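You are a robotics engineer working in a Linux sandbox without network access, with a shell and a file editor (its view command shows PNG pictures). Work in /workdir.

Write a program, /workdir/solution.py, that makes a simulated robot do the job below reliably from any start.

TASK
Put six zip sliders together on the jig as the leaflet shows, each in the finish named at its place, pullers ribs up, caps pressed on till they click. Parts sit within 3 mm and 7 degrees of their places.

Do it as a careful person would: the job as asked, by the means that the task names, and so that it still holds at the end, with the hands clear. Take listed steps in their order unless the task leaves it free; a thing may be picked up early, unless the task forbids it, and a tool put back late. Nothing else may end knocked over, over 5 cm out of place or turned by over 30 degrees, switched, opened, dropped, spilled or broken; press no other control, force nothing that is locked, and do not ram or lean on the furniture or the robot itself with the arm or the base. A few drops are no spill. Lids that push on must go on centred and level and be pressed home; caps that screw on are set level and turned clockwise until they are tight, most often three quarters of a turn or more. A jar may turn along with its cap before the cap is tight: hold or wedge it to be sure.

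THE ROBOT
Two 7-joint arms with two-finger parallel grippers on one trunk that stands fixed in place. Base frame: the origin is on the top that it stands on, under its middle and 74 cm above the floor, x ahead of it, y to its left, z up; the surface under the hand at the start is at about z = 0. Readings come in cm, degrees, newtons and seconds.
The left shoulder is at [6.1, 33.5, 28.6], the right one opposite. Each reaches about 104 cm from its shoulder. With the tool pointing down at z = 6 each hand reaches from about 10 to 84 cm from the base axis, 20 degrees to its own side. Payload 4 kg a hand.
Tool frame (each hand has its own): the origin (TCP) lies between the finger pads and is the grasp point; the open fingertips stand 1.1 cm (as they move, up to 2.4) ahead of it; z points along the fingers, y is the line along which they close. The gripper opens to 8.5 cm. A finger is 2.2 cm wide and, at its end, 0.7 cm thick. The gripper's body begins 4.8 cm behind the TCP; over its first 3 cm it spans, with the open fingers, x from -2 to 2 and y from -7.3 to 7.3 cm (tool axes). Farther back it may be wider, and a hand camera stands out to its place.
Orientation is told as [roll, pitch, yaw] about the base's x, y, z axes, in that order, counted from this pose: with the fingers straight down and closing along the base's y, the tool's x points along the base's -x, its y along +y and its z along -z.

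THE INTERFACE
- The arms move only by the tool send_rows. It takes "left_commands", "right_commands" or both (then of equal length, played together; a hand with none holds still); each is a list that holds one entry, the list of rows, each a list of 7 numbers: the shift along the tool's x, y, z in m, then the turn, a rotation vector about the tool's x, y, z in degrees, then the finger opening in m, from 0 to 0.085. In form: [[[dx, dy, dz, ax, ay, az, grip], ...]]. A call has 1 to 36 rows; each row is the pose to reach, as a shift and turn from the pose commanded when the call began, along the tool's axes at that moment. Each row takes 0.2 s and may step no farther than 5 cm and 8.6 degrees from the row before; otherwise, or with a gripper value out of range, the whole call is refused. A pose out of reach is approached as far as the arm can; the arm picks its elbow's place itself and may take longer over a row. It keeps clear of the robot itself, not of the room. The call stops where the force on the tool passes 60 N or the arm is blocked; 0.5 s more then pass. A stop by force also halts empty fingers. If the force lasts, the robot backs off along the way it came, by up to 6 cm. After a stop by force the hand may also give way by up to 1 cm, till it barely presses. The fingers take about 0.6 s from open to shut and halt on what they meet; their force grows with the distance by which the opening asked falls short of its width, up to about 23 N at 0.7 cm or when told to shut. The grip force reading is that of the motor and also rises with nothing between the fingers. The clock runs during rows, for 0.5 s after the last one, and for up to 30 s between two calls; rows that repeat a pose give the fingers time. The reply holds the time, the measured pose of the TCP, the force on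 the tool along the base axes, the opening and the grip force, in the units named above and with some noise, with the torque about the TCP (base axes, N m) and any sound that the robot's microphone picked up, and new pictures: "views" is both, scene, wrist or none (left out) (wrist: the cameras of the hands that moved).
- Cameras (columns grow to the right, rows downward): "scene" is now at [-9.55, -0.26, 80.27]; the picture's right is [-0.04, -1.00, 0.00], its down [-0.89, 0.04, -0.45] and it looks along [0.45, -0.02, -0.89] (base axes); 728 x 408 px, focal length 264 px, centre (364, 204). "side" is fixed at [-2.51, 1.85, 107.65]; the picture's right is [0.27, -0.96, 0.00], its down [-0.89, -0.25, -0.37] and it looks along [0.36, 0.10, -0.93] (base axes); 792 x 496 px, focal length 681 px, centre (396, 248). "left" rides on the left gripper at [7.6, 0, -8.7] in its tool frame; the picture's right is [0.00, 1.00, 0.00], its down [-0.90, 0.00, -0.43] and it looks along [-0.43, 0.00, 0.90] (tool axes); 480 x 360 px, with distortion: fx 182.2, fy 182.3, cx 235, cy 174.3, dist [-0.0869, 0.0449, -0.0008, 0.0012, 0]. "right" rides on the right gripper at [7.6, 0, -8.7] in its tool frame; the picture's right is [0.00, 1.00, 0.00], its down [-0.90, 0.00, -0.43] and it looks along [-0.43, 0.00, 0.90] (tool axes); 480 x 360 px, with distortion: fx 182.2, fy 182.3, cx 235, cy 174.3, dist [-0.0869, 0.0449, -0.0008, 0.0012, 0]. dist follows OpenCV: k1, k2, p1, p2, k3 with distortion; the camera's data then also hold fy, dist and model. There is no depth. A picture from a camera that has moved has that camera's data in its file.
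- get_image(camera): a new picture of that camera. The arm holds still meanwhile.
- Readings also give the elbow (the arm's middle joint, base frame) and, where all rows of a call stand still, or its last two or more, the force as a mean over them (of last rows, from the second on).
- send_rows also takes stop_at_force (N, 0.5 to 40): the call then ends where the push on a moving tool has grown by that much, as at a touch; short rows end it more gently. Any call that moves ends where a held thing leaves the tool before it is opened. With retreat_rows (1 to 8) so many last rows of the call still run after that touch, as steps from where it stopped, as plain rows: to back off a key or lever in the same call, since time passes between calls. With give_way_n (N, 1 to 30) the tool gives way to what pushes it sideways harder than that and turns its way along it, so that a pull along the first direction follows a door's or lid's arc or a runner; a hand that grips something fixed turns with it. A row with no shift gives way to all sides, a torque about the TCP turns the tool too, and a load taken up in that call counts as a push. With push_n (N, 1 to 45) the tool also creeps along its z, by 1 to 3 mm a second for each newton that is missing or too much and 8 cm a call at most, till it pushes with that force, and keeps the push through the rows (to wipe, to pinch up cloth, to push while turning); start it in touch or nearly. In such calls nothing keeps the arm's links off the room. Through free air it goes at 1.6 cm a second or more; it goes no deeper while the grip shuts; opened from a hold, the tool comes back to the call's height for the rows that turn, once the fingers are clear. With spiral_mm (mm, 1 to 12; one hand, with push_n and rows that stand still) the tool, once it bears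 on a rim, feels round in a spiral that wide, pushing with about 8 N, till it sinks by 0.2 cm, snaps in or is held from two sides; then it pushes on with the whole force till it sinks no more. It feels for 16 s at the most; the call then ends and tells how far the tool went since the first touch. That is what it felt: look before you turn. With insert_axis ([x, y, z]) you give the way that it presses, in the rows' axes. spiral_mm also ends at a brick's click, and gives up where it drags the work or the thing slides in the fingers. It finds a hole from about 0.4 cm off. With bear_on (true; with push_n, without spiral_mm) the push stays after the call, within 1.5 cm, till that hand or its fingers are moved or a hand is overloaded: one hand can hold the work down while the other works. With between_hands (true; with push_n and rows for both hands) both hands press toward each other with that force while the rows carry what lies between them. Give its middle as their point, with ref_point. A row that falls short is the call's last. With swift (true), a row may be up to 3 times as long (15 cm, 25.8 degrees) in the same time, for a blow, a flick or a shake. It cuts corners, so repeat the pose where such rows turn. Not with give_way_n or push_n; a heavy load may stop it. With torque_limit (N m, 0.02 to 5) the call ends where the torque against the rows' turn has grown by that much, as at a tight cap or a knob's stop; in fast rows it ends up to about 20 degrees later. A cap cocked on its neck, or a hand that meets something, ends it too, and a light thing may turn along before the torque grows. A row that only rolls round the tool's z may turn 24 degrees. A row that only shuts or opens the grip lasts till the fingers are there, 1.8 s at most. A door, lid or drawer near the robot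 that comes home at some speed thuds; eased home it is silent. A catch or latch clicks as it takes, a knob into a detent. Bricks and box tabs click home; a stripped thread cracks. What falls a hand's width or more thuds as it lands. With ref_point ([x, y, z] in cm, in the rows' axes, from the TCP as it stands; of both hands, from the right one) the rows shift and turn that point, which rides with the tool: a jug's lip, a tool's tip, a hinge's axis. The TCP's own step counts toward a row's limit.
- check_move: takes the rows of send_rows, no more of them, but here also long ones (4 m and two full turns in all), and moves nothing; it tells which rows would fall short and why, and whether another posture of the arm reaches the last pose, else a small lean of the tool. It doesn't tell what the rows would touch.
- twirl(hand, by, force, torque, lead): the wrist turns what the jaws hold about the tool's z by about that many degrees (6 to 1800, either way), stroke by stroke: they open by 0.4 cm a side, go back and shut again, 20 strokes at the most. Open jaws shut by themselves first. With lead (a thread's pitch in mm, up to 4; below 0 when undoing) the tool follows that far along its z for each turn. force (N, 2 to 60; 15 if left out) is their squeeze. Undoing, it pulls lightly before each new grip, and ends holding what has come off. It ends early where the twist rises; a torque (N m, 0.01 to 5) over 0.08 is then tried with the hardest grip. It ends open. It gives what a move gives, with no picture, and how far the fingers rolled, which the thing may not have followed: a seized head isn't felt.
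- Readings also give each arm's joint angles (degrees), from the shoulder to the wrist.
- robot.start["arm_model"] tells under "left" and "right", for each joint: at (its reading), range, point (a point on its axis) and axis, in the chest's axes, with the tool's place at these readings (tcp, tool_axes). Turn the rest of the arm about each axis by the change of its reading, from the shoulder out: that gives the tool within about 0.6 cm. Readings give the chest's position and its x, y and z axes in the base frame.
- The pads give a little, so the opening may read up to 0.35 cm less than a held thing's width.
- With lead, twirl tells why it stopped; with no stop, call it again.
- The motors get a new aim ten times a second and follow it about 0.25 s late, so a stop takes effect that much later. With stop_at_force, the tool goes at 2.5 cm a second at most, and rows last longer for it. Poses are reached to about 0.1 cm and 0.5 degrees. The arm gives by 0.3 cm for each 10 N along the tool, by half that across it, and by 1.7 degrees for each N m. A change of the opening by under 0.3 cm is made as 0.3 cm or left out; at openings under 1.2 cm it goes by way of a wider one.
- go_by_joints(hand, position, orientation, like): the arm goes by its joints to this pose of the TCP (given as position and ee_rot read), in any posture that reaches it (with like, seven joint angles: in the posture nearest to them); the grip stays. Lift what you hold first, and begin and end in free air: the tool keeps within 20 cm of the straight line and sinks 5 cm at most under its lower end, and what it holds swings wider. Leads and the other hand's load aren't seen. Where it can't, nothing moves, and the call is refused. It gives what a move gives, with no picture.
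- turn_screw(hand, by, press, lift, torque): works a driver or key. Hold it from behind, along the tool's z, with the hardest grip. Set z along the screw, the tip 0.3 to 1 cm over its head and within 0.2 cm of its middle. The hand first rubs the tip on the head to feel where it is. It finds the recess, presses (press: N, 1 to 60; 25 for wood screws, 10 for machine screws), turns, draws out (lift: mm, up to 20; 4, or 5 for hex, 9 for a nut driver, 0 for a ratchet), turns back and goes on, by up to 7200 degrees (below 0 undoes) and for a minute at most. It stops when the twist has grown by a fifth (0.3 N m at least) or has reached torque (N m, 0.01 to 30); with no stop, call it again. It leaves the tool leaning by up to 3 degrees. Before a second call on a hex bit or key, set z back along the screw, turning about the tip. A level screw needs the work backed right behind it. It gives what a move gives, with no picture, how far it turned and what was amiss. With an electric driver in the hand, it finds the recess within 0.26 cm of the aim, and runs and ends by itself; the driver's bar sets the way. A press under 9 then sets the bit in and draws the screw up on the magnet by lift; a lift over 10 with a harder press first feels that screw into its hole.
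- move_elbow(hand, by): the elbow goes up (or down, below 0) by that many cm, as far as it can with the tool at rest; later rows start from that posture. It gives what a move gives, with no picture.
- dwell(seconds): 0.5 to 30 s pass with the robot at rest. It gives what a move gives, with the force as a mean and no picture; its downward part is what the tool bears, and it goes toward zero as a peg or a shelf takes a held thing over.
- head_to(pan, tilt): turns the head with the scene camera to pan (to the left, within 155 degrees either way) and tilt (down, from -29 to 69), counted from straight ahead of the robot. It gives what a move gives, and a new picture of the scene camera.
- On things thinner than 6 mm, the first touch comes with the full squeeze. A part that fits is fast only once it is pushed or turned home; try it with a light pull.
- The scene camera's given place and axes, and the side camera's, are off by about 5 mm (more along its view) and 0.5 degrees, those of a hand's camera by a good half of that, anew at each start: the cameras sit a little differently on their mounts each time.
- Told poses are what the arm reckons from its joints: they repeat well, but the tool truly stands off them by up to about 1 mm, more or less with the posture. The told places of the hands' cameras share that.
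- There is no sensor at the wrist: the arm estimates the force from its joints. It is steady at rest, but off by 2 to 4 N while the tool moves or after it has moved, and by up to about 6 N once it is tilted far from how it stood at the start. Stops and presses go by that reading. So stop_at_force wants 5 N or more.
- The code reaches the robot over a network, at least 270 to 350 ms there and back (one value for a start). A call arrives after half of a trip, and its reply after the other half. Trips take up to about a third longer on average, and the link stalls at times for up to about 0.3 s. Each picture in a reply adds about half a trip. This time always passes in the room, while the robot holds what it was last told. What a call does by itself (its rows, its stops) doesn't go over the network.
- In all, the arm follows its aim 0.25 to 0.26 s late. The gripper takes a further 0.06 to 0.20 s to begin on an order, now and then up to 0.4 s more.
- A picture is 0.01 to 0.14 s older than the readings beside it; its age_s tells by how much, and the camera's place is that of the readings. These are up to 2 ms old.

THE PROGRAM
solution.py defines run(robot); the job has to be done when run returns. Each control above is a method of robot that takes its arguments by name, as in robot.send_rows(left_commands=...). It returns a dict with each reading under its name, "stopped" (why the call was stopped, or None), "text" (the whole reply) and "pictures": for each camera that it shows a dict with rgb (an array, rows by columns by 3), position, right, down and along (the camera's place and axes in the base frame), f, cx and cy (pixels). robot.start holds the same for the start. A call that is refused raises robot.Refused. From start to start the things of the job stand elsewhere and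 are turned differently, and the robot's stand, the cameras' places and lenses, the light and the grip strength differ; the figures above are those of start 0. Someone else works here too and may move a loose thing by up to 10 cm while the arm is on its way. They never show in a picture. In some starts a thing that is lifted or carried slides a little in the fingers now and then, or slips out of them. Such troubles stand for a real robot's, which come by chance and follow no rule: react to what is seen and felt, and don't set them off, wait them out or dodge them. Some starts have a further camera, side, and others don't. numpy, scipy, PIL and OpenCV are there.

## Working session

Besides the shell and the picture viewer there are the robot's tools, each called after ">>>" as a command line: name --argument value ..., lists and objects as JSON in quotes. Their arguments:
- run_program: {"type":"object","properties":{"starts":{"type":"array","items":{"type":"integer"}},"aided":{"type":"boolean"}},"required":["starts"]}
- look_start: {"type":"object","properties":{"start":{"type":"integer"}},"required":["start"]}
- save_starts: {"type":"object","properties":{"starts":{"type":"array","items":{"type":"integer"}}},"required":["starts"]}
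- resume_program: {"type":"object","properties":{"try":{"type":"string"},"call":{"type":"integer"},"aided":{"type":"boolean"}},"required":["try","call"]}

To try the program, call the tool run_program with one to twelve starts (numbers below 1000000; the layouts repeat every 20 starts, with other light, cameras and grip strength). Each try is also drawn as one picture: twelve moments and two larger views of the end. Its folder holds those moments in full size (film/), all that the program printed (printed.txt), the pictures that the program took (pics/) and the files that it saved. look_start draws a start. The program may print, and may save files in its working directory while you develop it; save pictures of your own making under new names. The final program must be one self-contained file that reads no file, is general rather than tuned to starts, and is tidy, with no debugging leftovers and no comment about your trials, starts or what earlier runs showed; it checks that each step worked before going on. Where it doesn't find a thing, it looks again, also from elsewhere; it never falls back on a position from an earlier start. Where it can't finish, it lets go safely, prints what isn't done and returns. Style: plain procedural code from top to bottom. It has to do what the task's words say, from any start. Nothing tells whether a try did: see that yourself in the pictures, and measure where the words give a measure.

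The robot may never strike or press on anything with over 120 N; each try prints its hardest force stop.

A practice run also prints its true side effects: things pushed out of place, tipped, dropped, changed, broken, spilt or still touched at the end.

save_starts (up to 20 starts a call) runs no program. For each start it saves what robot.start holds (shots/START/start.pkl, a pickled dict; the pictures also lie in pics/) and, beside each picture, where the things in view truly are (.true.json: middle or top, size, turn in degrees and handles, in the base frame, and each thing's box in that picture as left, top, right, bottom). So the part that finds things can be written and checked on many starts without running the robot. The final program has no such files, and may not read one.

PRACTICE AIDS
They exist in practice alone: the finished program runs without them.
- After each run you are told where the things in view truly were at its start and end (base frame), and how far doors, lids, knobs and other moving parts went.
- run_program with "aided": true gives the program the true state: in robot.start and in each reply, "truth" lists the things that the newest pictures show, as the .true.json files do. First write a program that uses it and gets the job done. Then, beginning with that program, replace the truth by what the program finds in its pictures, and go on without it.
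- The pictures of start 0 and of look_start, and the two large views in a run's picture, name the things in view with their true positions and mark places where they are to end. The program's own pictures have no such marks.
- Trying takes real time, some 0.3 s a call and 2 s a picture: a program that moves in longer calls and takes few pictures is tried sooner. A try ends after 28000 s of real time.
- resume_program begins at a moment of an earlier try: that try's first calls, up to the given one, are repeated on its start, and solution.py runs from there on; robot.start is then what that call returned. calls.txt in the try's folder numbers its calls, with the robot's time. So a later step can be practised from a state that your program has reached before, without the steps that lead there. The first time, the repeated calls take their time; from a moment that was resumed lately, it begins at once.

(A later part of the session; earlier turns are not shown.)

>>> run_program --starts '[43,45,47,48,50,41,46,49]' --aided true

```text
start 43: the program ran to its end; ended at 1773 s after 619 calls; force stops 0; side effects: none; picture: runs/024_start43/film.png
truly, at the start (base frame, cm): gold slider body middle [42.3, 33.6, 1.7], turned -172.0 degrees; gold slider puller middle [44.5, 11.2, 1.9], turned -93.0 degrees; black slider body middle [26.0, 41.2, 0.8], turned -98.0 degrees; black slider puller middle [44.5, -9.6, 1.9], turned -92.0 degrees; silver slider body middle [20.4, 35.4, 1.5], turned 137.0 degrees; silver slider puller middle [44.5, 16.6, 1.9], turned -88.0 degrees; black slider body middle [19.4, 13.1, 1.3], turned 69.0 degrees; black slider puller middle [44.5, 6.1, 1.9], turned -89.0 degrees; silver slider body middle [25.8, 25.1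, 1.7], turned -175.0 degrees; silver slider puller middle [44.5, -4.2, 1.9], turned -87.0 degrees; gold slider body middle [37.0, 37.9, 1.3], turned -69.0 degrees; gold slider puller middle [44.5, 0.9, 1.9], turned -91.0 degrees; gold slider cap middle [42.2, -20.0, 1.3], turned 15.0 degrees; black slider cap middle [29.2, -29.1, 1.3], turned 97.0 degrees; silver slider cap middle [32.7, -22.2, 1.3], turned -57.0 degrees; black slider cap middle [34.5, -19.1, 1.3], turned -79.0 degrees
truly, at the end (base frame, cm): gold slider body middle [31.0, 17.5, 2.7], turned -89.0 degrees; gold slider puller middle [33.7, 17.5, 3.2], turned -89.0 degrees; black slider body middle [31.0, 0.7, 2.7], turned -89.0 degrees; black slider puller middle [33.7, 0.7, 3.2], turned -90.0 degrees; silver slider body middle [31.1, -4.9, 2.7], turned -90.0 degrees; silver slider puller middle [33.6, 6.3, 3.2], turned -90.0 degrees; black slider body middle [31.1, 11.9, 2.7], turned -90.0 degrees; black slider puller middle [33.6, 11.9, 3.2], turned -90.0 degrees; silver slider body middle [31.0, 6.3, 2.7], turned -91.0 degrees; silver slider puller middle [33.7, -4.9, 3.2], turned -90.0 degrees; gold slider body middle [31.1, -10.5, 2.7], turned -90.0 degrees; gold slider puller middle [33.7, -10.5, 3.2], turned -90.0 degrees; gold slider cap middle [30.8, 17.5, 3.4], turned -89.0 degrees; black slider cap middle [30.8, 0.7, 3.4], turned 92.0 degrees; silver slider cap middle [30.8, 6.3, 3.4], turned -91.0 degrees; black slider cap middle [30.8, 11.9, 3.4], turned -90.0 degrees
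91 
  press 0.30: 0.11 c534 [30.76, 6.31, 6.32] F [1.1, -2.1, 10.3] w 0.0 
  press 0.70: -0.02 c535 [30.75, 6.31, 6.19] F [0.1, -4.2, 16.6] w 0.0 SNAP
PLAN t1574 c536 3 black cap [29.19, -29.18, 1.13] y-174 t7 left w2.1 o3.7 cost 13.7 lean 1 stop [27.15, -2.13, 2.35] y180 t0
  check 0.12 [0.59]
  shut c541 [29.15, -28.85, 3.48] F [-1.4, -0.9, 1.7] w 2.13 
  put down c544 [27.11, -2.18, 4.72] F [-0.9, 1.2, 1.9] w 2.13 
  again p264 [27.1, -2.2] black cap [27.1, -2.08, 2.3] y-0 t0 flat s2.1 tr1.4 [0.53, 0.49, 0.46] [0.1, -1.0] T[b [-0.0, -0.02, -0.0] y179 t0]
PLAN t1610 c549 3 black cap [27.1, -2.08, 2.3] y-0 t0 left w0.9 o2.5 cost 0.4 lean 0 FIT
  check 0.07 [0.64]
  shut c553 [27.09, -2.08, 4.5] F [-1.1, -0.5, 1.6] w 0.91 
  set (0, 0) 0.18 c559 [30.78, 0.63, 5.79] F [-0.5, -0.6, 1.8] w 0.91 
  press 0.30: 0.14 c564 [30.78, 0.61, 6.35] F [-2.0, 0.3, 10.1] w 0.0 
  press 0.70: 0.03 c565 [30.78, 0.61, 6.24] F [-3.6, 1.8, 17.3] w 0.0 SNAP
PLAN t1646 c566 4 silver cap [26.0, -17.59, 1.3] y-11 t0 left w0.9 o2.5 cost 1.4 lean 0 FIT
  check 0.03 [0.57]
  shut c570 [26.01, -17.6, 3.56] F [-1.4, 0.3, 0.8] w 0.91 
  set (0, 0) 0.11 c576 [30.81, -4.85, 5.78] F [-1.4, -0.4, 2.0] w 0.91 
  press 0.30: 0.14 c581 [30.72, -4.95, 6.35] F [-2.4, 0.8, 9.4] w 0.0 
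  press 0.70: 0.03 c582 [30.71, -4.96, 6.24] F [-3.5, 2.2, 15.4] w 0.0 SNAP
PLAN t1679 c583 5 gold cap [38.01, -30.75, 0.41] y151 t0 right w2.1 o3.7 cost 22.8 lean 0 stop [27.15, -10.53, 2.35] y150 t0
  check 0.12 [0.58]
  shut c588 [37.43, -31.85, 2.59] F [0.1, -0.9, 1.3] w 2.13 
  put down c591 [26.64, -11.53, 4.59] F [1.6, -1.2, 1.2] w 2.13 
  again p270 [27.3, -10.5] gold cap [27.25, -10.49, 2.31] y156 t0 flat s2.7 tr1.5 [0.58, 0.66, 0.57] [1.4, -0.4] 
PLAN t1715 c596 5 gold cap [27.25, -10.49, 2.31] y156 t0 right w0.9 o2.5 cost 1.3 lean 0 FIT
  holder [ 0.1  -0.01  0.  ] [0.46 0.19 0.31]
  seat p273 body [-0.05, 0.0, -0.0] [0.0, -0.0, -2.3] s5.5 [0.84, 0.6, 0.85] T[g [0.05, 0.04, 0.0] y0 t0]
  seat p273 puller [0.05, 0.06, -0.01] [-0.9, 2.9, 0.4] s8.4 [0.7, 0.64, 0.65] T[g [-0.03, -0.02, 0.08] y0 t0]
  check 0.11 [0.66]
  shut c603 [27.29, -10.44, 4.53] F [0.1, -0.6, 2.4] w 0.91 
  set (0, 0) 0.09 c610 [30.8, -10.51, 5.72] F [0.2, -0.3, 1.0] w 0.91 
  press 0.30: 0.12 c615 [30.77, -10.46, 6.33] F [-2.0, -2.1, 13.2] w 0.0 
  press 0.70: 0.00 c616 [30.78, -10.47, 6.21] F [-2.7, -3.3, 22.1] w 0.0 SNAP
END t 1765.8 calls 617 pictures 275 cpu 179 MB 576
  by joints right [26.5, 22.2, 61.1, 107.5, -21.7, 63.1, 22.9]

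start 45: the program ran to its end; ended at 1575 s after 579 calls; force stops 0; side effects: none; picture: runs/024_start45/film.png
truly, at the start (base frame, cm): gold slider body middle [18.9, 29.2, 1.7], turned -162.0 degrees; gold slider puller middle [39.5, 16.2, 1.9], turned -93.0 degrees; black slider body middle [26.7, 47.0, 0.8], turned 1.0 degrees; black slider puller middle [39.5, -4.6, 1.9], turned -92.0 degrees; silver slider body middle [18.9, 43.1, 0.8], turned -73.0 degrees; silver slider puller middle [39.5, 21.6, 1.9], turned -88.0 degrees; black slider body middle [37.0, 31.1, 1.7], turned -92.0 degrees; black slider puller middle [39.5, 11.2, 1.9], turned -89.0 degrees; silver slider body middle [42.5, 38.3, 1.7], turned 4.0 degrees; silver slider puller middle [39.5, 0.9, 1.9], turned -87.0 degrees; gold slider body middle [34.4, 45.6, 0.8], turned 47.0 degrees; gold slider puller middle [39.5, 5.9, 1.9], turned -91.0 degrees; gold slider cap middle [32.6, -14.5, 1.3], turned 128.0 degrees; black slider cap middle [14.9, -24.9, 0.5], turned 14.0 degrees; silver slider cap middle [29.5, -20.3, 1.3], turned -93.0 degrees; black slider cap middle [26.9, -15.5, 1.3], turned 52.0 degrees
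truly, at the end (base frame, cm): gold slider body middle [26.0, 22.6, 2.7], turned -91.0 degrees; gold slider puller middle [28.7, 22.6, 3.2], turned -90.0 degrees; black slider body middle [26.0, 5.7, 2.7], turned -90.0 degrees; black slider puller middle [28.7, 5.8, 3.2], turned -90.0 degrees; silver slider body middle [26.1, 0.2, 2.7], turned -90.0 degrees; silver slider puller middle [28.6, 0.2, 3.2], turned -91.0 degrees; black slider body middle [26.1, 16.9, 2.7], turned -90.0 degrees; black slider puller middle [28.6, 17.0, 3.2], turned -91.0 degrees; silver slider body middle [26.1, 11.3, 2.7], turned -90.0 degrees; silver slider puller middle [28.6, 11.4, 3.2], turned -90.0 degrees; gold slider body middle [26.0, -5.5, 2.7], turned -90.0 degrees; gold slider puller middle [28.8, -5.4, 3.2], turned -90.0 degrees; gold slider cap middle [25.8, 22.6, 3.4], turned 89.0 degrees; black slider cap middle [25.7, 5.7, 3.4], turned -90.0 degrees; silver slider cap middle [25.8, 11.3, 3.4], turned -90.0 degrees; black slider cap middle [25.8, 16.9, 3.4], turned -90.0 degrees
 right [28.2, 23.2, 64.2, 107.3, -23.3, 64.1, 24.9]
  check 0.11 [0.61]
  shut c493 [14.48, -25.2, 2.45] F [2.2, -0.8, -2.2] w 2.12 
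  put down c497 [22.2, 2.44, 4.58] F [-0.9, -0.6, -1.6] w 2.12 
  again p211 [22.2, 2.9] black cap [22.29, 3.22, 2.33] y1 t90 LEAN s2.0 tr1.0 [0.37, 0.29, 0.52] [0.0, -0.9] T[b [-0.09, -0.02, 0.07] y12 t90]
PLAN t1389 c503 3 black cap [22.29, 3.22, 2.33] y1 t90 right w2.1 o3.7 cost 26.1 lean 40 stop [22.14, 8.56, 3.04] y-30 t24
  check 0.11 [0.72]
  shut c509 [22.29, 3.86, 4.62] F [-0.8, -1.5, -2.5] w 2.12 
  put down c512 [21.18, 7.01, 4.55] F [1.3, -1.7, -0.3] w 2.12 
  again p215 [22.1, 8.6] black cap [21.91, 8.31, 2.3] y151 t0 flat s2.4 tr1.6 [0.49, 0.47, 0.53] [0.1, -1.0] T[b [0.09, -0.01, 0.0] y151 t0]
PLAN t1431 c517 3 black cap [21.91, 8.31, 2.3] y151 t0 right w0.9 o2.5 cost 0.8 lean 0 FIT
  holder [-0.01  0.02 -0.  ] [0.39 0.45 0.44]
  seat p218 body [-0.0, -0.05, -0.0] [-0.0, 0.0, 0.4] s4.8 [0.72, 0.63, 0.64] T[b [0.01, 0.05, 0.0] y0 t0]
  seat p218 puller [0.08, -0.0, -0.11] [-0.6, 1.7, -0.7] s8.1 [0.62, 0.57, 0.56] T[b [0.1, 0.01, 0.18] y0 t0]
  check 0.04 [0.75]
  shut c524 [21.93, 8.3, 4.45] F [-0.7, -1.0, 0.2] w 0.92 
  set (0, 0) 0.08 c531 [25.79, 5.75, 5.65] F [-0.6, -1.8, 2.3] w 0.92 
  press 0.30: 0.12 c536 [25.79, 5.8, 6.33] F [-0.8, -3.0, 9.4] w 0.0 
  press 0.70: -0.01 c537 [25.79, 5.77, 6.2] F [-1.7, -5.5, 16.3] w 0.0 SNAP
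PLAN t1477 c538 4 silver cap [22.05, -14.06, 1.29] y-7 t0 left w0.9 o2.5 cost 1.5 lean 0 FIT
  check 0.04 [0.55]
  shut c543 [22.08, -14.06, 3.48] F [1.0, -0.2, -2.1] w 0.92 
  set (0, 0) 0.09 c549 [25.89, 0.15, 5.69] F [0.6, -2.5, -0.2] w 0.92 
  press 0.30: 0.11 c554 [25.89, 0.18, 6.32] F [0.4, -0.2, 10.4] w 0.0 
  press 0.70: -0.01 c555 [25.87, 0.19, 6.2] F [-0.3, 2.2, 18.2] w 0.0 SNAP
PLAN t1517 c556 5 gold cap [35.44, -20.94, 1.31] y126 t0 right w0.9 o2.5 cost 1.2 lean 0 FIT
  holder [-0.03  0.05  0.  ] [0.33 0.44 0.28]
  seat p223 body [-0.05, -0.03, 0.0] [-0.0, 0.0, 0.9] s6.5 [0.88, 0.73, 0.45] T[g [0.11, 0.01, 0.0] y0 t0]
  seat p223 puller [0.09, -0.03, -0.08] [0.3, 1.7, -0.9] s11.6 [0.7, 0.74, 0.75] T[g [0.1, 0.01, 0.14] y0 t0]
  check 0.1 [0.7]
  shut c564 [35.48, -20.91, 3.49] F [-0.4, -2.1, -1.2] w 0.92 
  set (0, 0) 0.09 c571 [25.78, -5.46, 5.69] F [-0.4, -0.9, 2.4] w 0.92 
  press 0.30: 0.11 c576 [25.76, -5.39, 6.32] F [-2.3, -1.9, 11.4] w 0.0 
  press 0.70: -0.03 c577 [25.8, -5.41, 6.18] F [-2.9, -3.6, 20.6] w 0.0 SNAP
END t 1570.8 calls 578 pictures 225 cpu 97 MB 479

start 47: the program ran to its end; ended at 1355 s after 521 calls; force stops 0; side effects: none; picture: runs/024_start47/film.png
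truly, at the start (base frame, cm): gold slider body middle [34.5, 16.1, 1.7], turned -78.0 degrees; gold slider puller middle [44.5, 1.2, 1.9], turned -93.0 degrees; black slider body middle [33.9, 23.9, 1.7], turned -29.0 degrees; black slider puller middle [44.5, -19.6, 1.9], turned -92.0 degrees; silver slider body middle [44.4, 25.8, 1.7], turned 103.0 degrees; silver slider puller middle [44.5, 6.6, 1.9], turned -88.0 degrees; black slider body middle [49.4, 17.8, 1.7], turned 156.0 degrees; black slider puller middle [44.5, -3.8, 1.9], turned -89.0 degrees; silver slider body middle [20.5, 15.1, 1.6], turned -47.0 degrees; silver slider puller middle [44.5, -14.1, 1.9], turned -87.0 degrees; gold slider body middle [25.7, 32.6, 0.8], turned 55.0 degrees; gold slider puller middle [44.5, -9.1, 1.9], turned -91.0 degrees; gold slider cap middle [45.3, -31.2, 1.3], turned -101.0 degrees; black slider cap middle [29.4, -43.7, 0.4], turned 55.0 degrees; silver slider cap middle [37.5, -35.0, 1.3], turned -179.0 degrees; black slider cap middle [35.7, -31.6, 1.3], turned 89.0 degrees
truly, at the end (base frame, cm): gold slider body middle [31.0, 7.5, 2.7], turned -90.0 degrees; gold slider puller middle [33.6, 7.5, 3.2], turned -91.0 degrees; black slider body middle [31.1, 1.9, 2.7], turned -90.0 degrees; black slider puller middle [33.7, -9.2, 3.2], turned -90.0 degrees; silver slider body middle [31.0, -3.6, 2.7], turned -90.0 degrees; silver slider puller middle [33.7, -3.7, 3.2], turned -91.0 degrees; black slider body middle [31.0, -9.2, 2.7], turned -91.0 degrees; black slider puller middle [33.7, 1.9, 3.2], turned -90.0 degrees; silver slider body middle [31.1, -14.9, 2.7], turned -90.0 degrees; silver slider puller middle [33.7, -14.9, 3.2], turned -89.0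 degrees; gold slider body middle [31.1, -20.5, 2.7], turned -90.0 degrees; gold slider puller middle [33.8, -20.5, 3.2], turned -90.0 degrees; gold slider cap middle [30.8, -20.5, 3.4], turned -90.0 degrees; black slider cap middle [30.7, -9.2, 3.4], turned 89.0 degrees; silver slider cap middle [30.8, -3.6, 3.4], turned 90.0 degrees; black slider cap middle [30.8, 1.9, 3.4], turned 90.0 degrees
43, 2.31] y178 t0 flat s1.7 tr1.0 [0.41, 0.37, 0.41] [-0.1, -0.9] T[b [0.04, -0.07, -0.01] y0 t0]
PLAN t1143 c433 3 black cap [27.26, -6.43, 2.31] y178 t0 right w0.9 o2.5 cost 2.1 lean 0 FIT
  check 0.05 [0.57]
  shut c437 [27.25, -6.44, 4.44] F [1.0, -0.8, 1.9] w 0.92 
  !! call 439 right [27.27, -6.74, 5.75] aim [27.2, -8.7, 6.5] stopped in row 5 (right hand): the held thing left the tool; the comma []
lost black cap [27.2, -6.5, 3.6]
  examine p182 [25.9, -6.6] black cap [27.13, -6.45, 2.3] y177 t0 flat s2.1 tr1.3 [0.53, 0.35, 0.44] [-0.1, -0.9] T[b [0.07, -0.05, -0.0] y-2 t0]
PLAN t1182 c447 3 black cap [27.13, -6.45, 2.3] y177 t0 right w0.9 o2.5 cost 2.0 lean 0 FIT
  check 0.05 [0.62]
  shut c451 [27.16, -6.43, 4.51] F [0.7, -1.0, 1.2] w 0.92 
  set (0, 0) 0.07 c458 [30.71, -9.18, 5.69] F [-0.1, -3.2, 5.6] w 0.92 
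  press 0.30: 0.11 c463 [30.84, -9.14, 6.32] F [-0.7, -1.5, 13.3] w 0.0 
  press 0.70: -0.02 c464 [30.83, -9.15, 6.19] F [-1.4, -2.9, 21.0] w 0.0 SNAP
PLAN t1223 c465 4 silver cap [24.01, -27.66, 1.32] y63 t0 left w0.9 o2.5 cost 1.7 lean 0 FIT
  check 0.07 [0.55]
  shut c471 [23.94, -27.67, 3.54] F [0.5, -1.0, -0.3] w 0.92 
  set (0, 0) 0.44 c477 [30.72, -14.97, 6.07] F [-1.3, 1.4, 8.1] w 0.92 
  press 0.30: 0.20 c482 [30.75, -15.01, 6.41] F [-2.4, 0.9, 10.4] w 0.0 
  press 0.70: 0.08 c483 [30.73, -14.97, 6.29] F [-4.0, 3.5, 15.8] w 0.0 SNAP
PLAN t1263 c484 5 gold cap [45.31, -31.06, 1.32] y171 t0 right w0.9 o2.5 cost 6.4 lean 0 stop [27.27, -17.65, 2.36] y-180 t0
  check 0.07 [0.54]
  shut c490 [45.34, -31.11, 3.5] F [0.2, -1.3, 2.3] w 0.92 
  put down c495 [27.31, -17.64, 4.53] F [0.2, 0.6, 1.2] w 0.92 
  again p188 [27.3, -17.6] gold cap [27.26, -17.6, 2.3] y-0 t0 flat s2.6 tr1.4 [0.6, 0.58, 0.6] [1.3, -0.2] T[g [0.04, -0.0, -0.0] y0 t0]
PLAN t1309 c500 5 gold cap [27.26, -17.6, 2.3] y-0 t0 right w0.9 o2.5 cost 0.1 lean 0 FIT
  holder [-0.   -0.04  0.  ] [0.36 0.3  0.3 ]
  seat p191 body [-0.02, 0.08, -0.0] [0.0, 0.0, 0.7] s5.2 [0.55, 0.79, 0.74] T[g [-0.0, -0.09, -0.0] y-1 t0]
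  seat p191 puller [0.08, -0.03, -0.09] [0.4, 2.3, 1.0] s9.1 [0.69, 0.62, 0.56] T[g [-0.01, -0.01, 0.15] y0 t0]
  check 0.06 [0.63]
  shut c507 [27.32, -17.55, 4.51] F [0.1, -1.9, 2.1] w 0.92 
  set (0, 0) 0.43 c513 [30.87, -20.46, 6.05] F [-1.4, -0.2, 13.7] w 0.92 
  press 0.30: 0.10 c518 [30.91, -20.35, 6.31] F [1.0, -0.4, 11.7] w 0.0 
  press 0.70: -0.03 c519 [30.88, -20.41, 6.18] F [-0.6, -1.0, 21.3] w 0.0 SNAP
END t 1351.6 calls 520 pictures 193 cpu 81 MB 445

start 48: the program ran to its end; ended at 1956 s after 681 calls; force stops 0; side effects: none; picture: runs/024_start48/film.png
truly, at the start (base frame, cm): gold slider body middle [40.1, 21.8, 1.7], turned -169.0 degrees; gold slider puller middle [39.5, 6.2, 1.9], turned -93.0 degrees; black slider body middle [29.7, 37.8, 0.8], turned -64.0 degrees; black slider puller middle [39.5, -14.6, 1.9], turned -92.0 degrees; silver slider body middle [37.0, 27.3, 1.7], turned -95.0 degrees; silver slider puller middle [39.5, 11.6, 1.9], turned -88.0 degrees; black slider body middle [16.8, 22.1, 1.7], turned -4.0 degrees; black slider puller middle [39.5, 1.2, 1.9], turned -89.0 degrees; silver slider body middle [24.0, 20.4, 1.7], turned 142.0 degrees; silver slider puller middle [39.5, -9.1, 1.9], turned -87.0 degrees; gold slider body middle [23.8, 37.6, 0.8], turned -3.0 degrees; gold slider puller middle [39.5, -4.1, 1.9], turned -91.0 degrees; gold slider cap middle [37.0, -24.1, 1.3], turned -83.0 degrees; black slider cap middle [19.2, -39.8, 0.4], turned -29.0 degrees; silver slider cap middle [32.2, -33.5, 1.3], turned -52.0 degrees; black slider cap middle [29.5, -24.1, 1.3], turned -79.0 degrees
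truly, at the end (base frame, cm): gold slider body middle [25.9, 12.5, 2.7], turned -89.0 degrees; gold slider puller middle [28.7, 12.5, 3.2], turned -89.0 degrees; black slider body middle [26.1, -4.3, 2.7], turned -90.0 degrees; black slider puller middle [28.7, 6.9, 3.2], turned -88.0 degrees; silver slider body middle [26.1, 1.3, 2.7], turned -90.0 degrees; silver slider puller middle [28.7, -9.9, 3.2], turned -91.0 degrees; black slider body middle [26.1, 6.9, 2.7], turned -89.0 degrees; black slider puller middle [28.8, -4.3, 3.2], turned -89.0 degrees; silver slider body middle [26.1, -9.9, 2.7], turned -90.0 degrees; silver slider puller middle [28.7, 1.4, 3.2], turned -90.0 degrees; gold slider body middle [26.0, -15.5, 2.7], turned -90.0 degrees; gold slider puller middle [28.7, -15.5, 3.2], turned -89.0 degrees; gold slider cap middle [25.7, 12.5, 3.4], turned -88.0 degrees; black slider cap middle [25.8, -4.3, 3.4], turned 90.0 degrees; silver slider cap middle [25.8, 1.3, 3.4], turned -90.0 degrees; black slider cap middle [25.8, 6.9, 3.4], turned -89.0 degrees
] T[s [0.04, 0.04, 0.15] y0 t0]
  check 0.04 [0.63]
  shut c588 [32.27, -33.46, 3.49] F [-1.4, -0.4, -0.7] w 0.92 
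  set (0, 0) 0.41 c596 [25.83, 1.32, 6.02] F [-1.2, -2.0, 7.4] w 0.92 
  press 0.30: 0.09 c601 [25.77, 1.37, 6.3] F [-1.7, -0.6, 9.2] w 0.0 
  press 0.70: -0.03 c602 [25.77, 1.35, 6.18] F [-2.5, -2.3, 16.8] w 0.0 SNAP
PLAN t1772 c603 3 black cap [19.12, -39.8, 0.41] y61 t0 right w2.1 o3.7 cost 15.8 lean 30 stop [22.16, -1.55, 2.35] y-180 t0
  check 0.03 [0.63]
  shut c607 [19.74, -40.18, 2.69] F [1.9, 2.5, -0.7] w 2.08 
  put down c611 [22.22, -0.87, 4.68] F [-0.8, -0.2, 1.3] w 2.08 
  again p300 [22.2, -1.6] black cap [22.18, -1.59, 2.31] y-0 t0 flat s2.6 tr1.7 [0.56, 0.59, 0.46] [-0.0, -0.7] T[b [0.02, 0.09, -0.01] y-180 t0]
PLAN t1806 c616 3 black cap [22.18, -1.59, 2.31] y-0 t0 right w0.9 o2.5 cost 0.5 lean 0 FIT
  holder [ 0.01 -0.04 -0.  ] [0.24 0.35 0.39]
  seat p303 body [0.01, 0.1, -0.0] [-0.0, -0.0, -0.4] s4.4 [0.47, 0.55, 0.59] T[b [0.07, 0.08, 0.0] y0 t0]
  seat p303 puller [0.04, -0.0, -0.08] [0.9, 1.7, 1.7] s6.9 [0.58, 0.51, 0.5] T[b [0.1, 0.05, 0.14] y0 t0]
  check 0.05 [0.6]
  shut c623 [22.14, -1.58, 4.54] F [-1.7, -0.4, 0.5] w 0.92 
  set (0, 0) 0.07 c629 [25.75, -4.26, 5.72] F [-0.4, 0.0, 3.2] w 0.92 
  press 0.30: 0.11 c634 [25.81, -4.25, 6.32] F [-0.9, -2.6, 9.6] w 0.0 
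  press 0.70: -0.04 c635 [25.79, -4.26, 6.17] F [-2.6, -5.7, 16.9] w 0.0 SNAP
PLAN t1847 c636 4 silver cap [17.17, -22.29, 1.3] y54 t0 left w0.9 o2.5 cost 2.6 lean 0 FIT
  check 0.12 [0.52]
  shut c642 [17.16, -22.3, 3.55] F [0.5, 0.3, 0.5] w 0.92 
  set (0, 0) 0.40 c648 [25.74, -9.96, 6.07] F [0.8, 1.9, 6.4] w 0.92 
  press 0.30: 0.17 c653 [25.7, -9.92, 6.38] F [0.9, 3.5, 12.0] w 0.0 
  press 0.70: 0.04 c654 [25.7, -9.95, 6.25] F [-0.6, 5.9, 19.1] w 0.0 SNAP
PLAN t1886 c655 5 gold cap [39.46, -32.64, 1.32] y140 t0 right w0.9 o2.5 cost 2.5 lean 0 FIT
  holder [ 0.03 -0.05 -0.  ] [0.3  0.38 0.24]
  seat p308 body [0.02, 0.11, -0.0] [-0.0, -0.0, 2.1] s6.2 [0.8, 0.71, 0.53] T[g [0.04, -0.01, 0.0] y0 t0]
  seat p308 puller [0.05, 0.04, -0.06] [-0.8, 2.7, 2.3] s9.3 [0.7, 0.7, 0.71] T[g [-0.04, 0.01, 0.12] y1 t0]
  check 0.05 [0.72]
  shut c665 [39.43, -32.64, 3.57] F [0.0, -1.2, 1.5] w 0.92 
  set (0, 0) 0.10 c672 [25.89, -15.46, 5.77] F [0.6, -2.7, 5.1] w 0.92 
  press 0.30: 0.10 c677 [25.79, -15.48, 6.31] F [-1.0, -3.1, 13.2] w 0.0 
  press 0.70: 0.00 c678 [25.79, -15.49, 6.21] F [-1.8, -3.5, 21.8] w 0.0 SNAP
END t 1947.3 calls 679 pictures 310 cpu 235 MB 586

start 50: the program ran to its end; ended at 1242 s after 483 calls; force stops 0; side effects: none; picture: runs/024_start50/film.png
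truly, at the start (base frame, cm): gold slider body middle [20.9, 22.9, 0.8], turned -69.0 degrees; gold slider puller middle [44.5, -3.8, 1.9], turned -93.0 degrees; black slider body middle [31.6, 17.3, 1.7], turned -136.0 degrees; black slider puller middle [44.5, -24.6, 1.9], turned -92.0 degrees; silver slider body middle [34.4, 11.3, 1.7], turned -42.0 degrees; silver slider puller middle [44.5, 1.6, 1.9], turned -88.0 degrees; black slider body middle [43.1, 19.5, 1.7], turned -151.0 degrees; black slider puller middle [44.5, -8.8, 1.9], turned -89.0 degrees; silver slider body middle [49.0, 18.4, 1.7], turned 139.0 degrees; silver slider puller middle [44.5, -19.1, 1.9], turned -87.0 degrees; gold slider body middle [30.5, 26.2, 0.8], turned -57.0 degrees; gold slider puller middle [44.5, -14.1, 1.9], turned -91.0 degrees; gold slider cap middle [42.0, -34.1, 1.3], turned -83.0 degrees; black slider cap middle [21.5, -38.0, 1.3], turned -71.0 degrees; silver slider cap middle [32.4, -38.3, 1.3], turned -175.0 degrees; black slider cap middle [34.5, -34.1, 1.3], turned -79.0 degrees
truly, at the end (base frame, cm): gold slider body middle [31.1, -25.5, 2.7], turned -90.0 degrees; gold slider puller middle [33.6, 2.5, 3.2], turned -90.0 degrees; black slider body middle [31.0, -3.1, 2.7], turned -91.0 degrees; black slider puller middle [33.7, -14.3, 3.2], turned -90.0 degrees; silver slider body middle [31.1, -8.7, 2.7], turned -90.0 degrees; silver slider puller middle [33.8, -8.6, 3.2], turned -90.0 degrees; black slider body middle [31.0, -14.3, 2.7], turned -91.0 degrees; black slider puller middle [33.6, -3.1, 3.2], turned -91.0 degrees; silver slider body middle [31.1, -19.9, 2.7], turned -90.0 degrees; silver slider puller middle [33.6, -19.9, 3.2], turned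 -90.0 degrees; gold slider body middle [31.0, 2.6, 2.7], turned -92.0 degrees; gold slider puller middle [33.8, -25.5, 3.2], turned -90.0 degrees; gold slider cap middle [30.8, 2.6, 3.4], turned -93.0 degrees; black slider cap middle [30.8, -14.3, 3.4], turned -92.0 degrees; silver slider cap middle [30.8, -8.7, 3.4], turned 89.0 degrees; black slider cap middle [30.8, -3.1, 3.4], turned -90.0 degrees
68, -38.52, 3.61] F [-1.2, -0.8, -0.4] w 2.12 
  put down c403 [27.28, -10.75, 4.74] F [-1.2, -1.4, -1.6] w 2.12 
  again p168 [27.3, -11.3] black cap [27.35, -11.35, 2.3] y178 t0 flat s2.2 tr1.4 [0.45, 0.49, 0.47] [0.0, -0.9] T[b [-0.05, 0.05, 0.0] y-180 t0]
PLAN t1064 c408 3 black cap [27.35, -11.35, 2.3] y178 t0 right w0.9 o2.5 cost 2.4 lean 0 FIT
  check 0.14 [0.76]
  shut c412 [27.37, -11.3, 4.51] F [-1.8, -0.4, -1.5] w 0.93 
  set (0, 0) 0.40 c419 [30.72, -14.21, 6.03] F [-1.5, -2.9, 7.7] w 0.93 
  press 0.30: 0.10 c424 [30.81, -14.16, 6.31] F [-2.6, -1.8, 11.5] w 0.0 
  press 0.70: -0.01 c425 [30.82, -14.17, 6.2] F [-4.4, -3.4, 18.8] w 0.0 SNAP
PLAN t1104 c426 4 silver cap [26.07, -31.39, 1.3] y165 t0 right w0.9 o2.5 cost 12.4 lean 10 stop [27.27, -19.83, 2.35] y-180 t0
  check 0.13 [0.61]
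  shut c430 [26.5, -31.47, 3.62] F [-0.4, 0.3, -1.4] w 0.93 
  put down c433 [27.7, -19.88, 4.62] F [-0.6, -0.5, 0.3] w 0.93 
  again p173 [27.3, -19.9] silver cap [27.33, -19.9, 2.3] y-180 t0 flat s3.3 tr1.8 [0.56, 0.69, 0.6] [0.1, 0.2] 
PLAN t1132 c438 4 silver cap [27.33, -19.9, 2.3] y-180 t0 left w0.9 o2.5 cost 2.6 lean 0 FIT
  holder [-0.   -0.08  0.  ] [0.55 0.32 0.35]
  seat p176 body [-0.03, 0.09, 0.0] [-0.0, -0.0, 0.6] s4.6 [0.78, 0.82, 0.57] T[s [0.01, 0.01, 0.0] y0 t0]
  seat p176 puller [-0.07, -0.02, -0.01] [0.1, 1.6, 1.1] s9.2 [0.66, 0.64, 0.57] T[s [-0.05, -0.02, 0.07] y0 t0]
  check 0.05 [0.54]
  shut c446 [27.29, -19.92, 4.55] F [0.0, 1.0, -0.2] w 0.93 
  set (0, 0) 0.08 c453 [30.88, -19.8, 5.75] F [-3.2, -2.3, 3.8] w 0.93 
  press 0.30: 0.11 c458 [30.86, -19.95, 6.32] F [-1.5, 0.7, 7.4] w 0.0 
  press 0.70: 0.08 c459 [30.86, -20.0, 6.29] F [-2.6, 2.6, 13.2] w 0.0 
  press 0.95: -0.02 c460 [30.82, -19.99, 6.19] F [-3.2, 4.2, 15.3] w 0.0 SNAP
PLAN t1188 c461 5 gold cap [41.35, -38.36, 1.32] y24 t0 right w0.9 o2.5 cost 0.0 lean 0 FIT
  holder [-0.03  0.03 -0.  ] [0.33 0.25 0.26]
  seat p180 body [-0.03, -0.02, -0.0] [-0.0, -0.0, 1.3] s6.4 [0.81, 0.76, 0.62] T[g [0.03, -0.08, 0.0] y0 t0]
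  seat p180 puller [0.08, -0.06, -0.06] [-0.2, 1.9, -1.3] s8.3 [0.7, 0.54, 0.62] T[g [0.02, -0.03, 0.12] y0 t0]
  check 0.09 [0.68]
  shut c469 [41.35, -38.38, 3.49] F [-2.0, -0.6, -0.7] w 0.93 
  set (0, 0) 0.45 c475 [30.83, -25.39, 6.03] F [-4.8, -1.1, 16.5] w 0.93 
  press 0.30: 0.10 c480 [30.89, -25.48, 6.31] F [-0.5, -1.7, 13.2] w 0.0 
  press 0.70: -0.01 c481 [30.85, -25.47, 6.2] F [-1.6, -5.2, 23.9] w 0.0 SNAP
END t 1239.2 calls 482 pictures 182 cpu 77 MB 439

start 41: the program ran to its end; ended at 2511 s after 792 calls; force stops 0; side effects: none; picture: runs/024_start41/film.png
truly, at the start (base frame, cm): gold slider body middle [18.6, 29.1, 1.7], turned 82.0 degrees; gold slider puller middle [39.5, 6.2, 1.9], turned -93.0 degrees; black slider body middle [29.0, 37.6, 0.8], turned -144.0 degrees; black slider puller middle [39.5, -14.6, 1.9], turned -92.0 degrees; silver slider body middle [22.3, 22.4, 1.7], turned -179.0 degrees; silver slider puller middle [39.5, 11.6, 1.9], turned -88.0 degrees; black slider body middle [38.4, 32.2, 1.5], turned 118.0 degrees; black slider puller middle [39.5, 1.1, 1.9], turned -89.0 degrees; silver slider body middle [26.6, 22.7, 1.7], turned 177.0 degrees; silver slider puller middle [39.5, -9.2, 1.9], turned -87.0 degrees; gold slider body middle [31.8, 28.5, 1.7], turned -105.0 degrees; gold slider puller middle [39.5, -4.1, 1.9], turned -91.0 degrees; gold slider cap middle [37.0, -24.1, 1.3], turned -83.0 degrees; black slider cap middle [15.0, -34.5, 0.4], turned -23.0 degrees; silver slider cap middle [30.1, -32.0, 1.3], turned 73.0 degrees; black slider cap middle [29.5, -24.1, 1.3], turned -79.0 degrees
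truly, at the end (base frame, cm): gold slider body middle [26.0, 12.5, 2.7], turned -88.0 degrees; gold slider puller middle [28.6, 12.5, 3.2], turned -90.0 degrees; black slider body middle [26.0, 6.9, 2.7], turned -90.0 degrees; black slider puller middle [28.7, 6.9, 3.2], turned -90.0 degrees; silver slider body middle [25.9, 1.3, 2.7], turned -90.0 degrees; silver slider puller middle [28.7, -10.0, 3.2], turned -90.0 degrees; black slider body middle [26.1, -4.3, 2.7], turned -90.0 degrees; black slider puller middle [28.8, -4.3, 3.2], turned -90.0 degrees; silver slider body middle [26.0, -9.9, 2.7], turned -91.0 degrees; silver slider puller middle [28.6, 1.3, 3.2], turned -90.0 degrees; gold slider body middle [26.1, -15.5, 2.7], turned -90.0 degrees; gold slider puller middle [28.8, -15.6, 3.2], turned -90.0 degrees; gold slider cap middle [25.8, 12.4, 3.4], turned -89.0 degrees; black slider cap middle [15.0, -34.5, 0.4], turned -23.0 degrees; silver slider cap middle [30.1, -32.0, 1.3], turned 73.0 degrees; black slider cap middle [25.8, 6.9, 3.4], turned -91.0 degrees
] None
  examine p360 [30.8, -12.6] None
  examine p360 [31.3, -11.4] None
  examine p371 [16.1, -34.8] None
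  examine p374 [30.8, 4.2] None
  examine p374 [28.0, 4.2] None
  examine p377 [31.1, -0.4] None
  examine p377 [30.8, -1.4] None
  examine p377 [28.0, -1.4] None
  examine p380 [19.7, -19.6] None
  examine p380 [19.7, -18.2] None
  examine p380 [19.7, -15.4] silver cap [19.68, -14.9, 2.2] y89 t15 LEAN s1.2 tr0.7 [0.57, 0.67, 0.26] [-0.2, -0.1] 
  examine p382 [15.5, 26.4] None
  jig share [0.45 0.04 0.73]
  examine p395 [31.5, -17.4] None
  examine p395 [30.8, -18.2] None
  examine p395 [28.0, -18.2] None
  examine p398 [44.5, -34.2] None
  examine p401 [31.3, -5.8] None
  examine p401 [30.8, -7.0] None
  examine p401 [28.0, -7.0] None
  examine p404 [41.7, -16.6] None
  examine p404 [38.3, -16.6] None
  examine p407 [31.7, 15.4] None
  examine p407 [30.8, 15.4] None
  examine p407 [28.0, 15.4] None
  examine p410 [44.5, 31.4] None
  examine p413 [41.7, 13.6] None
  examine p413 [38.3, 13.8] None
  examine p416 [19.7, -12.6] None
  elbow right [36.1, 21.8, 63.9, 138.3, -34.3, 36.3, -25.5]
  !! call 747 right [30.99, -38.97, 10.99] aim [31.0, -39.0, 11.1] None ['right hand out of reach, approached as far as the arm can: row 1']
  elbow now [21.3, 16.3, 42.6, 138.0, -21.4, 31.2, -41.6]
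  examine p427 [16.1, -34.8] None
  examine p430 [19.7, -7.0] silver cap [19.6, -5.04, 2.22] y91 t77 LEAN s1.4 tr0.8 [0.44, 0.51, 0.6] [-0.1, 0.2] 
  examine p430 [19.7, -4.2] silver cap [19.6, -5.05, 2.22] y91 t77 LEAN s1.4 tr0.8 [0.43, 0.51, 0.58] [-0.1, 0.2] 
  examine p433 [19.7, -1.4] None
  examine p433 [19.7, 1.4] silver cap [19.69, 0.49, 2.33] y91 t168 LEAN s1.1 tr0.6 [0.52, 0.56, 0.3] [-0.2, 0.1] 
  examine p436 [19.7, 4.2] None
  examine p436 [19.7, 7.0] None
  examine p439 [19.7, 9.8] None
  examine p439 [19.7, 12.6] silver cap [19.75, 13.05, 2.31] y90 t180 LEAN s1.5 tr0.8 [0.22, 0.4, 0.51] [-0.2, -0.0] 
  examine p442 [19.7, 15.4] None
  examine p442 [19.9, 16.6] None
  examine p445 [25.2, -18.2] None
  examine p445 [28.0, -18.2] None
  jig share [0.31 0.7  0.63]
  examine p448 [25.2, -12.6] None
  examine p448 [28.0, -12.6] None
  examine p451 [25.2, -7.0] None
  examine p451 [28.0, -7.0] None
  examine p454 [25.2, -1.4] None
  examine p454 [28.0, -1.4] None
END t 2505.8 calls 791 pictures 458 cpu 324 MB 681
Not done: the black cap at place 4 from the left.
Not done: the silver cap at place 5 from the left.
Not done: the gold cap at place 6 from the left.

start 46: the program ran to its end; ended at 1923 s after 683 calls; force stops 0; side effects: none; picture: runs/024_start46/film.png
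truly, at the start (base frame, cm): gold slider body middle [20.2, 15.3, 1.5], turned -46.0 degrees; gold slider puller middle [44.5, 1.2, 1.9], turned -93.0 degrees; black slider body middle [31.3, 32.7, 0.8], turned 162.0 degrees; black slider puller middle [44.5, -19.6, 1.9], turned -92.0 degrees; silver slider body middle [40.6, 16.9, 1.7], turned -121.0 degrees; silver slider puller middle [44.5, 6.6, 1.9], turned -88.0 degrees; black slider body middle [46.3, 17.1, 1.7], turned 63.0 degrees; black slider puller middle [44.5, -3.8, 1.9], turned -89.0 degrees; silver slider body middle [23.7, 24.4, 1.7], turned -116.0 degrees; silver slider puller middle [44.5, -14.1, 1.9], turned -87.0 degrees; gold slider body middle [31.2, 26.2, 1.7], turned 111.0 degrees; gold slider puller middle [44.5, -9.1, 1.9], turned -91.0 degrees; gold slider cap middle [42.0, -29.1, 1.3], turned -83.0 degrees; black slider cap middle [16.4, -37.0, 0.4], turned -113.0 degrees; silver slider cap middle [33.8, -40.7, 0.4], turned -114.0 degrees; black slider cap middle [33.1, -26.5, 1.3], turned -136.0 degrees
truly, at the end (base frame, cm): gold slider body middle [31.1, -20.5, 2.7], turned -90.0 degrees; gold slider puller middle [33.6, 7.5, 3.2], turned -91.0 degrees; black slider body middle [30.9, -9.3, 2.7], turned -91.0 degrees; black slider puller middle [33.6, -9.3, 3.2], turned -89.0 degrees; silver slider body middle [31.0, -3.7, 2.7], turned -90.0 degrees; silver slider puller middle [33.6, -3.7, 3.2], turned -90.0 degrees; black slider body middle [31.0, 2.0, 2.7], turned -92.0 degrees; black slider puller middle [33.6, 1.9, 3.2], turned -90.0 degrees; silver slider body middle [31.0, -14.9, 2.7], turned -90.0 degrees; silver slider puller middle [33.6, -14.9, 3.2], turned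 -90.0 degrees; gold slider body middle [31.0, 7.5, 2.7], turned -90.0 degrees; gold slider puller middle [33.6, -20.5, 3.2], turned -90.0 degrees; gold slider cap middle [30.7, 7.5, 3.4], turned -89.0 degrees; black slider cap middle [30.8, 2.0, 3.4], turned -93.0 degrees; silver slider cap middle [30.7, -14.9, 3.4], turned -90.0 degrees; black slider cap middle [30.7, -9.3, 3.4], turned 89.0 degrees
0.82, -9.29, 5.81] F [0.2, 1.5, 5.5] w 0.92 
  press 0.30: 0.13 c608 [30.78, -9.33, 6.34] F [1.2, 2.3, 12.0] w 0.0 
  press 0.70: 0.03 c609 [30.81, -9.35, 6.24] F [0.7, 4.1, 16.9] w 0.0 SNAP
PLAN t1727 c610 4 silver cap [24.59, -3.49, 2.15] y91 t100 right w2.1 o3.7 cost 29.0 lean 10 stop [27.12, -12.06, 2.93] y-0 t25
  check 0.4 [0.17]
  again p313 [24.6, -3.5] None
lost silver cap [24.6, -3.5, 2.1]
PLAN t1759 c617 4 silver cap [24.61, -20.06, 2.32] y91 t180 left w2.1 o3.7 cost 41.8 lean 10 stop [27.12, -12.06, 2.54] y-0 t140
  check 0.05 [0.48]
  shut c622 [23.95, -20.05, 4.47] F [0.7, 0.4, 1.6] w 0.0 
  again p317 [24.6, -20.1] None
lost silver cap [24.6, -20.1, 2.3]
PLAN t1791 c627 4 silver cap [33.77, -40.6, 0.4] y155 t0 right w2.1 o2.7 cost 21.0 lean 0 stop [27.12, -12.06, 2.35] y-30 t0
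  check 0.03 [0.68]
  shut c632 [33.39, -41.48, 2.57] F [-0.5, -0.5, 1.4] w 2.12 
  put down c636 [27.56, -11.27, 4.52] F [-0.6, 0.8, 1.6] w 2.12 
  jig share [0.58 0.54 0.53]
  again p321 [27.1, -12.1] silver cap [27.16, -12.15, 2.28] y149 t0 flat s2.5 tr1.4 [0.57, 0.38, 0.6] [0.0, 0.3] T[s [0.04, 0.05, 0.02] y150 t0]
PLAN t1830 c641 4 silver cap [27.16, -12.15, 2.28] y149 t0 right w0.9 o2.5 cost 1.2 lean 0 FIT
  holder [ 0.09  0.06 -0.  ] [0.29 0.44 0.35]
  seat p324 body [-0.06, -0.04, -0.0] [-0.0, -0.0, -0.1] s5.0 [0.81, 0.81, 0.52] T[s [0.1, -0.06, 0.0] y-1 t0]
  seat p324 puller [-0.04, -0.09, -0.09] [-0.0, 1.9, -0.3] s9.2 [0.73, 0.6, 0.68] T[s [0.01, 0.02, 0.15] y0 t0]
  check 0.1 [0.57]
  shut c648 [27.2, -12.14, 4.46] F [-0.2, 0.2, 0.4] w 0.92 
  set (0, 0) 0.36 c655 [30.67, -14.79, 5.96] F [-0.9, -0.2, 8.4] w 0.92 
  press 0.30: 0.03 c660 [30.81, -14.77, 6.24] F [-1.5, -1.0, 10.0] w 0.0 
  press 0.70: -0.10 c661 [30.84, -14.77, 6.11] F [-3.5, -2.3, 18.6] w 0.0 SNAP
PLAN t1875 c662 5 gold cap [37.3, -30.6, 1.3] y52 t0 right w0.9 o2.5 cost 0.1 lean 0 FIT
  holder [ 0.05 -0.04 -0.  ] [0.33 0.31 0.29]
  seat p328 body [0.04, 0.11, 0.0] [0.0, -0.0, 1.5] s5.7 [0.63, 0.84, 0.69] T[g [0.05, -0.1, 0.0] y0 t0]
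  seat p328 puller [-0.08, 0.02, -0.1] [0.6, 2.9, 0.3] s9.9 [0.74, 0.62, 0.59] T[g [-0.0, -0.05, 0.16] y0 t0]
  check 0.06 [0.6]
  shut c669 [37.32, -30.62, 3.48] F [-1.1, -0.5, 0.9] w 0.92 
  set (0, 0) 0.45 c675 [30.86, -20.4, 6.04] F [-0.9, -1.4, 14.0] w 0.92 
  press 0.30: 0.04 c680 [30.87, -20.41, 6.25] F [-1.8, 0.4, 10.2] w 0.0 
  press 0.70: -0.08 c681 [30.85, -20.42, 6.13] F [-3.0, -0.6, 19.9] w 0.0 SNAP
END t 1920.4 calls 682 pictures 330 cpu 168 MB 667

start 49: the program ran to its end; ended at 1489 s after 555 calls; force stops 0; side effects: none; picture: runs/024_start49/film.png
truly, at the start (base frame, cm): gold slider body middle [29.5, 21.1, 1.7], turned -78.0 degrees; gold slider puller middle [39.5, 6.2, 1.9], turned -93.0 degrees; black slider body middle [26.6, 37.3, 0.8], turned 172.0 degrees; black slider puller middle [39.5, -14.6, 1.9], turned -92.0 degrees; silver slider body middle [43.1, 22.2, 1.7], turned -168.0 degrees; silver slider puller middle [39.5, 11.6, 1.9], turned -88.0 degrees; black slider body middle [14.2, 18.1, 1.1], turned 88.0 degrees; black slider puller middle [39.5, 1.2, 1.9], turned -89.0 degrees; silver slider body middle [20.9, 20.3, 1.7], turned -132.0 degrees; silver slider puller middle [39.5, -9.1, 1.9], turned -87.0 degrees; gold slider body middle [30.0, 32.2, 1.5], turned -6.0 degrees; gold slider puller middle [39.5, -4.1, 1.9], turned -91.0 degrees; gold slider cap middle [37.0, -24.1, 1.3], turned -83.0 degrees; black slider cap middle [14.8, -30.6, 0.5], turned 26.0 degrees; silver slider cap middle [30.9, -26.2, 1.3], turned 15.0 degrees; black slider cap middle [26.0, -21.2, 1.3], turned -176.0 degrees
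truly, at the end (base frame, cm): gold slider body middle [26.0, 12.5, 2.7], turned -90.0 degrees; gold slider puller middle [28.7, 12.5, 3.2], turned -90.0 degrees; black slider body middle [26.0, 6.9, 2.7], turned -89.0 degrees; black slider puller middle [28.7, -4.3, 3.2], turned -91.0 degrees; silver slider body middle [26.1, 1.3, 2.7], turned -90.0 degrees; silver slider puller middle [28.7, 1.3, 3.2], turned -89.0 degrees; black slider body middle [26.0, -4.3, 2.7], turned -89.0 degrees; black slider puller middle [28.6, 6.9, 3.2], turned -89.0 degrees; silver slider body middle [26.0, -9.9, 2.7], turned -91.0 degrees; silver slider puller middle [28.7, -9.8, 3.2], turned -91.0 degrees; gold slider body middle [26.0, -15.5, 2.7], turned -89.0 degrees; gold slider puller middle [28.7, -15.4, 3.2], turned -90.0 degrees; gold slider cap middle [25.7, 12.5, 3.4], turned 91.0 degrees; black slider cap middle [25.8, -4.3, 3.4], turned -89.0 degrees; silver slider cap middle [25.7, -9.9, 3.4], turned -91.0 degrees; black slider cap middle [25.8, 6.9, 3.4], turned 91.0 degrees

PLAN t1308 c478 3 black cap [22.07, -6.82, 2.31] y29 t0 left w0.9 o2.5 cost 1.2 lean 0 FIT
  check 0.05 [0.53]
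  shut c483 [22.06, -6.83, 4.52] F [1.0, -0.2, 1.2] w 0.94 
  set (0, 0) 0.13 c489 [25.83, -4.31, 5.76] F [0.9, 1.4, 2.7] w 0.94 
  press 0.30: 0.11 c494 [25.85, -4.33, 6.32] F [0.1, 3.4, 11.6] w 0.0 
  press 0.70: 0.00 c495 [25.82, -4.32, 6.21] F [0.3, 4.7, 17.5] w 0.0 SNAP
PLAN t1345 c496 4 silver cap [30.84, -26.27, 1.29] y105 t0 right w0.9 o2.5 cost 1.9 lean 0 FIT
  holder [-0.01 -0.01  0.  ] [0.28 0.35 0.47]
  seat p192 body [-0.01, 0.04, -0.0] [-0.0, -0.0, -0.8] s5.5 [0.71, 0.45, 0.8] T[s [0.04, -0.05, 0.0] y0 t0]
  seat p192 puller [0.07, 0.06, 0.04] [-0.1, 1.1, -0.1] s8.4 [0.78, 0.7, 0.58] T[s [-0.05, -0.0, 0.02] y0 t0]
  check 0.11 [0.5]
  shut c504 [30.84, -26.27, 3.47] F [0.1, 2.3, -0.3] w 0.94 
  !! call 506 right [30.96, -26.23, 5.14] aim [22.2, -9.8, 5.9] stopped in row 1 (right hand): the held thing left the tool; the comma []
lost silver cap [30.9, -26.3, 5.6]
  elbow right [-61.9, 30.5, -74.3, 128.7, 34.8, 61.1, 84.6]
  !! call 510 right [27.44, -38.35, 14.87] aim [27.4, -38.3, 14.9] None ['right hand out of reach, approached as far as the arm can: row 1']
  elbow now [-28.2, 13.2, -24.2, 129.6, 12.4, 50.4, 115.1]
  examine p199 [30.7, -25.9] silver cap [30.79, -26.3, 1.3] y104 t0 flat s2.0 tr1.1 [0.4, 0.51, 0.5] [0.0, 0.2] T[s [0.11, -0.0, 0.0] y104 t0]
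PLAN t1397 c515 4 silver cap [30.79, -26.3, 1.3] y104 t0 right w0.9 o2.5 cost 1.9 lean 0 FIT
  check 0.07 [0.49]
  shut c519 [30.83, -26.29, 3.48] F [0.4, 0.4, 0.5] w 0.94 
  set (0, 0) 0.09 c525 [25.75, -9.9, 5.68] F [-0.7, 1.3, 5.3] w 0.94 
  press 0.30: 0.12 c530 [25.87, -9.79, 6.33] F [-0.2, -0.6, 10.1] w 0.0 
  press 0.70: -0.01 c531 [25.87, -9.8, 6.2] F [-1.9, -2.2, 19.3] w 0.0 SNAP
PLAN t1431 c532 5 gold cap [39.45, -33.32, 1.31] y167 t0 right w0.9 o2.5 cost 2.7 lean 0 FIT
  holder [-0.01  0.04 -0.  ] [0.29 0.34 0.37]
  seat p203 body [0.02, -0.04, 0.0] [0.0, 0.0, 2.5] s5.3 [0.55, 0.84, 0.78] T[g [-0.0, -0.03, 0.0] y0 t0]
  seat p203 puller [0.04, 0.01, 0.04] [-1.4, 3.2, -0.6] s8.1 [0.61, 0.68, 0.6] T[g [0.02, -0.07, 0.02] y0 t0]
  check 0.06 [0.59]
  shut c539 [39.49, -33.32, 3.56] F [-0.4, 1.6, 0.4] w 0.94 
  set (0, 0) 0.19 c546 [25.81, -15.5, 5.85] F [0.0, 0.1, 3.5] w 0.94 
  press 0.30: 0.11 c552 [25.79, -15.5, 6.32] F [1.4, 1.0, 12.6] w 0.0 
  press 0.70: -0.02 c553 [25.8, -15.5, 6.19] F [0.1, -0.5, 21.4] w 0.0 SNAP
END t 1485.6 calls 554 pictures 205 cpu 106 MB 459
```

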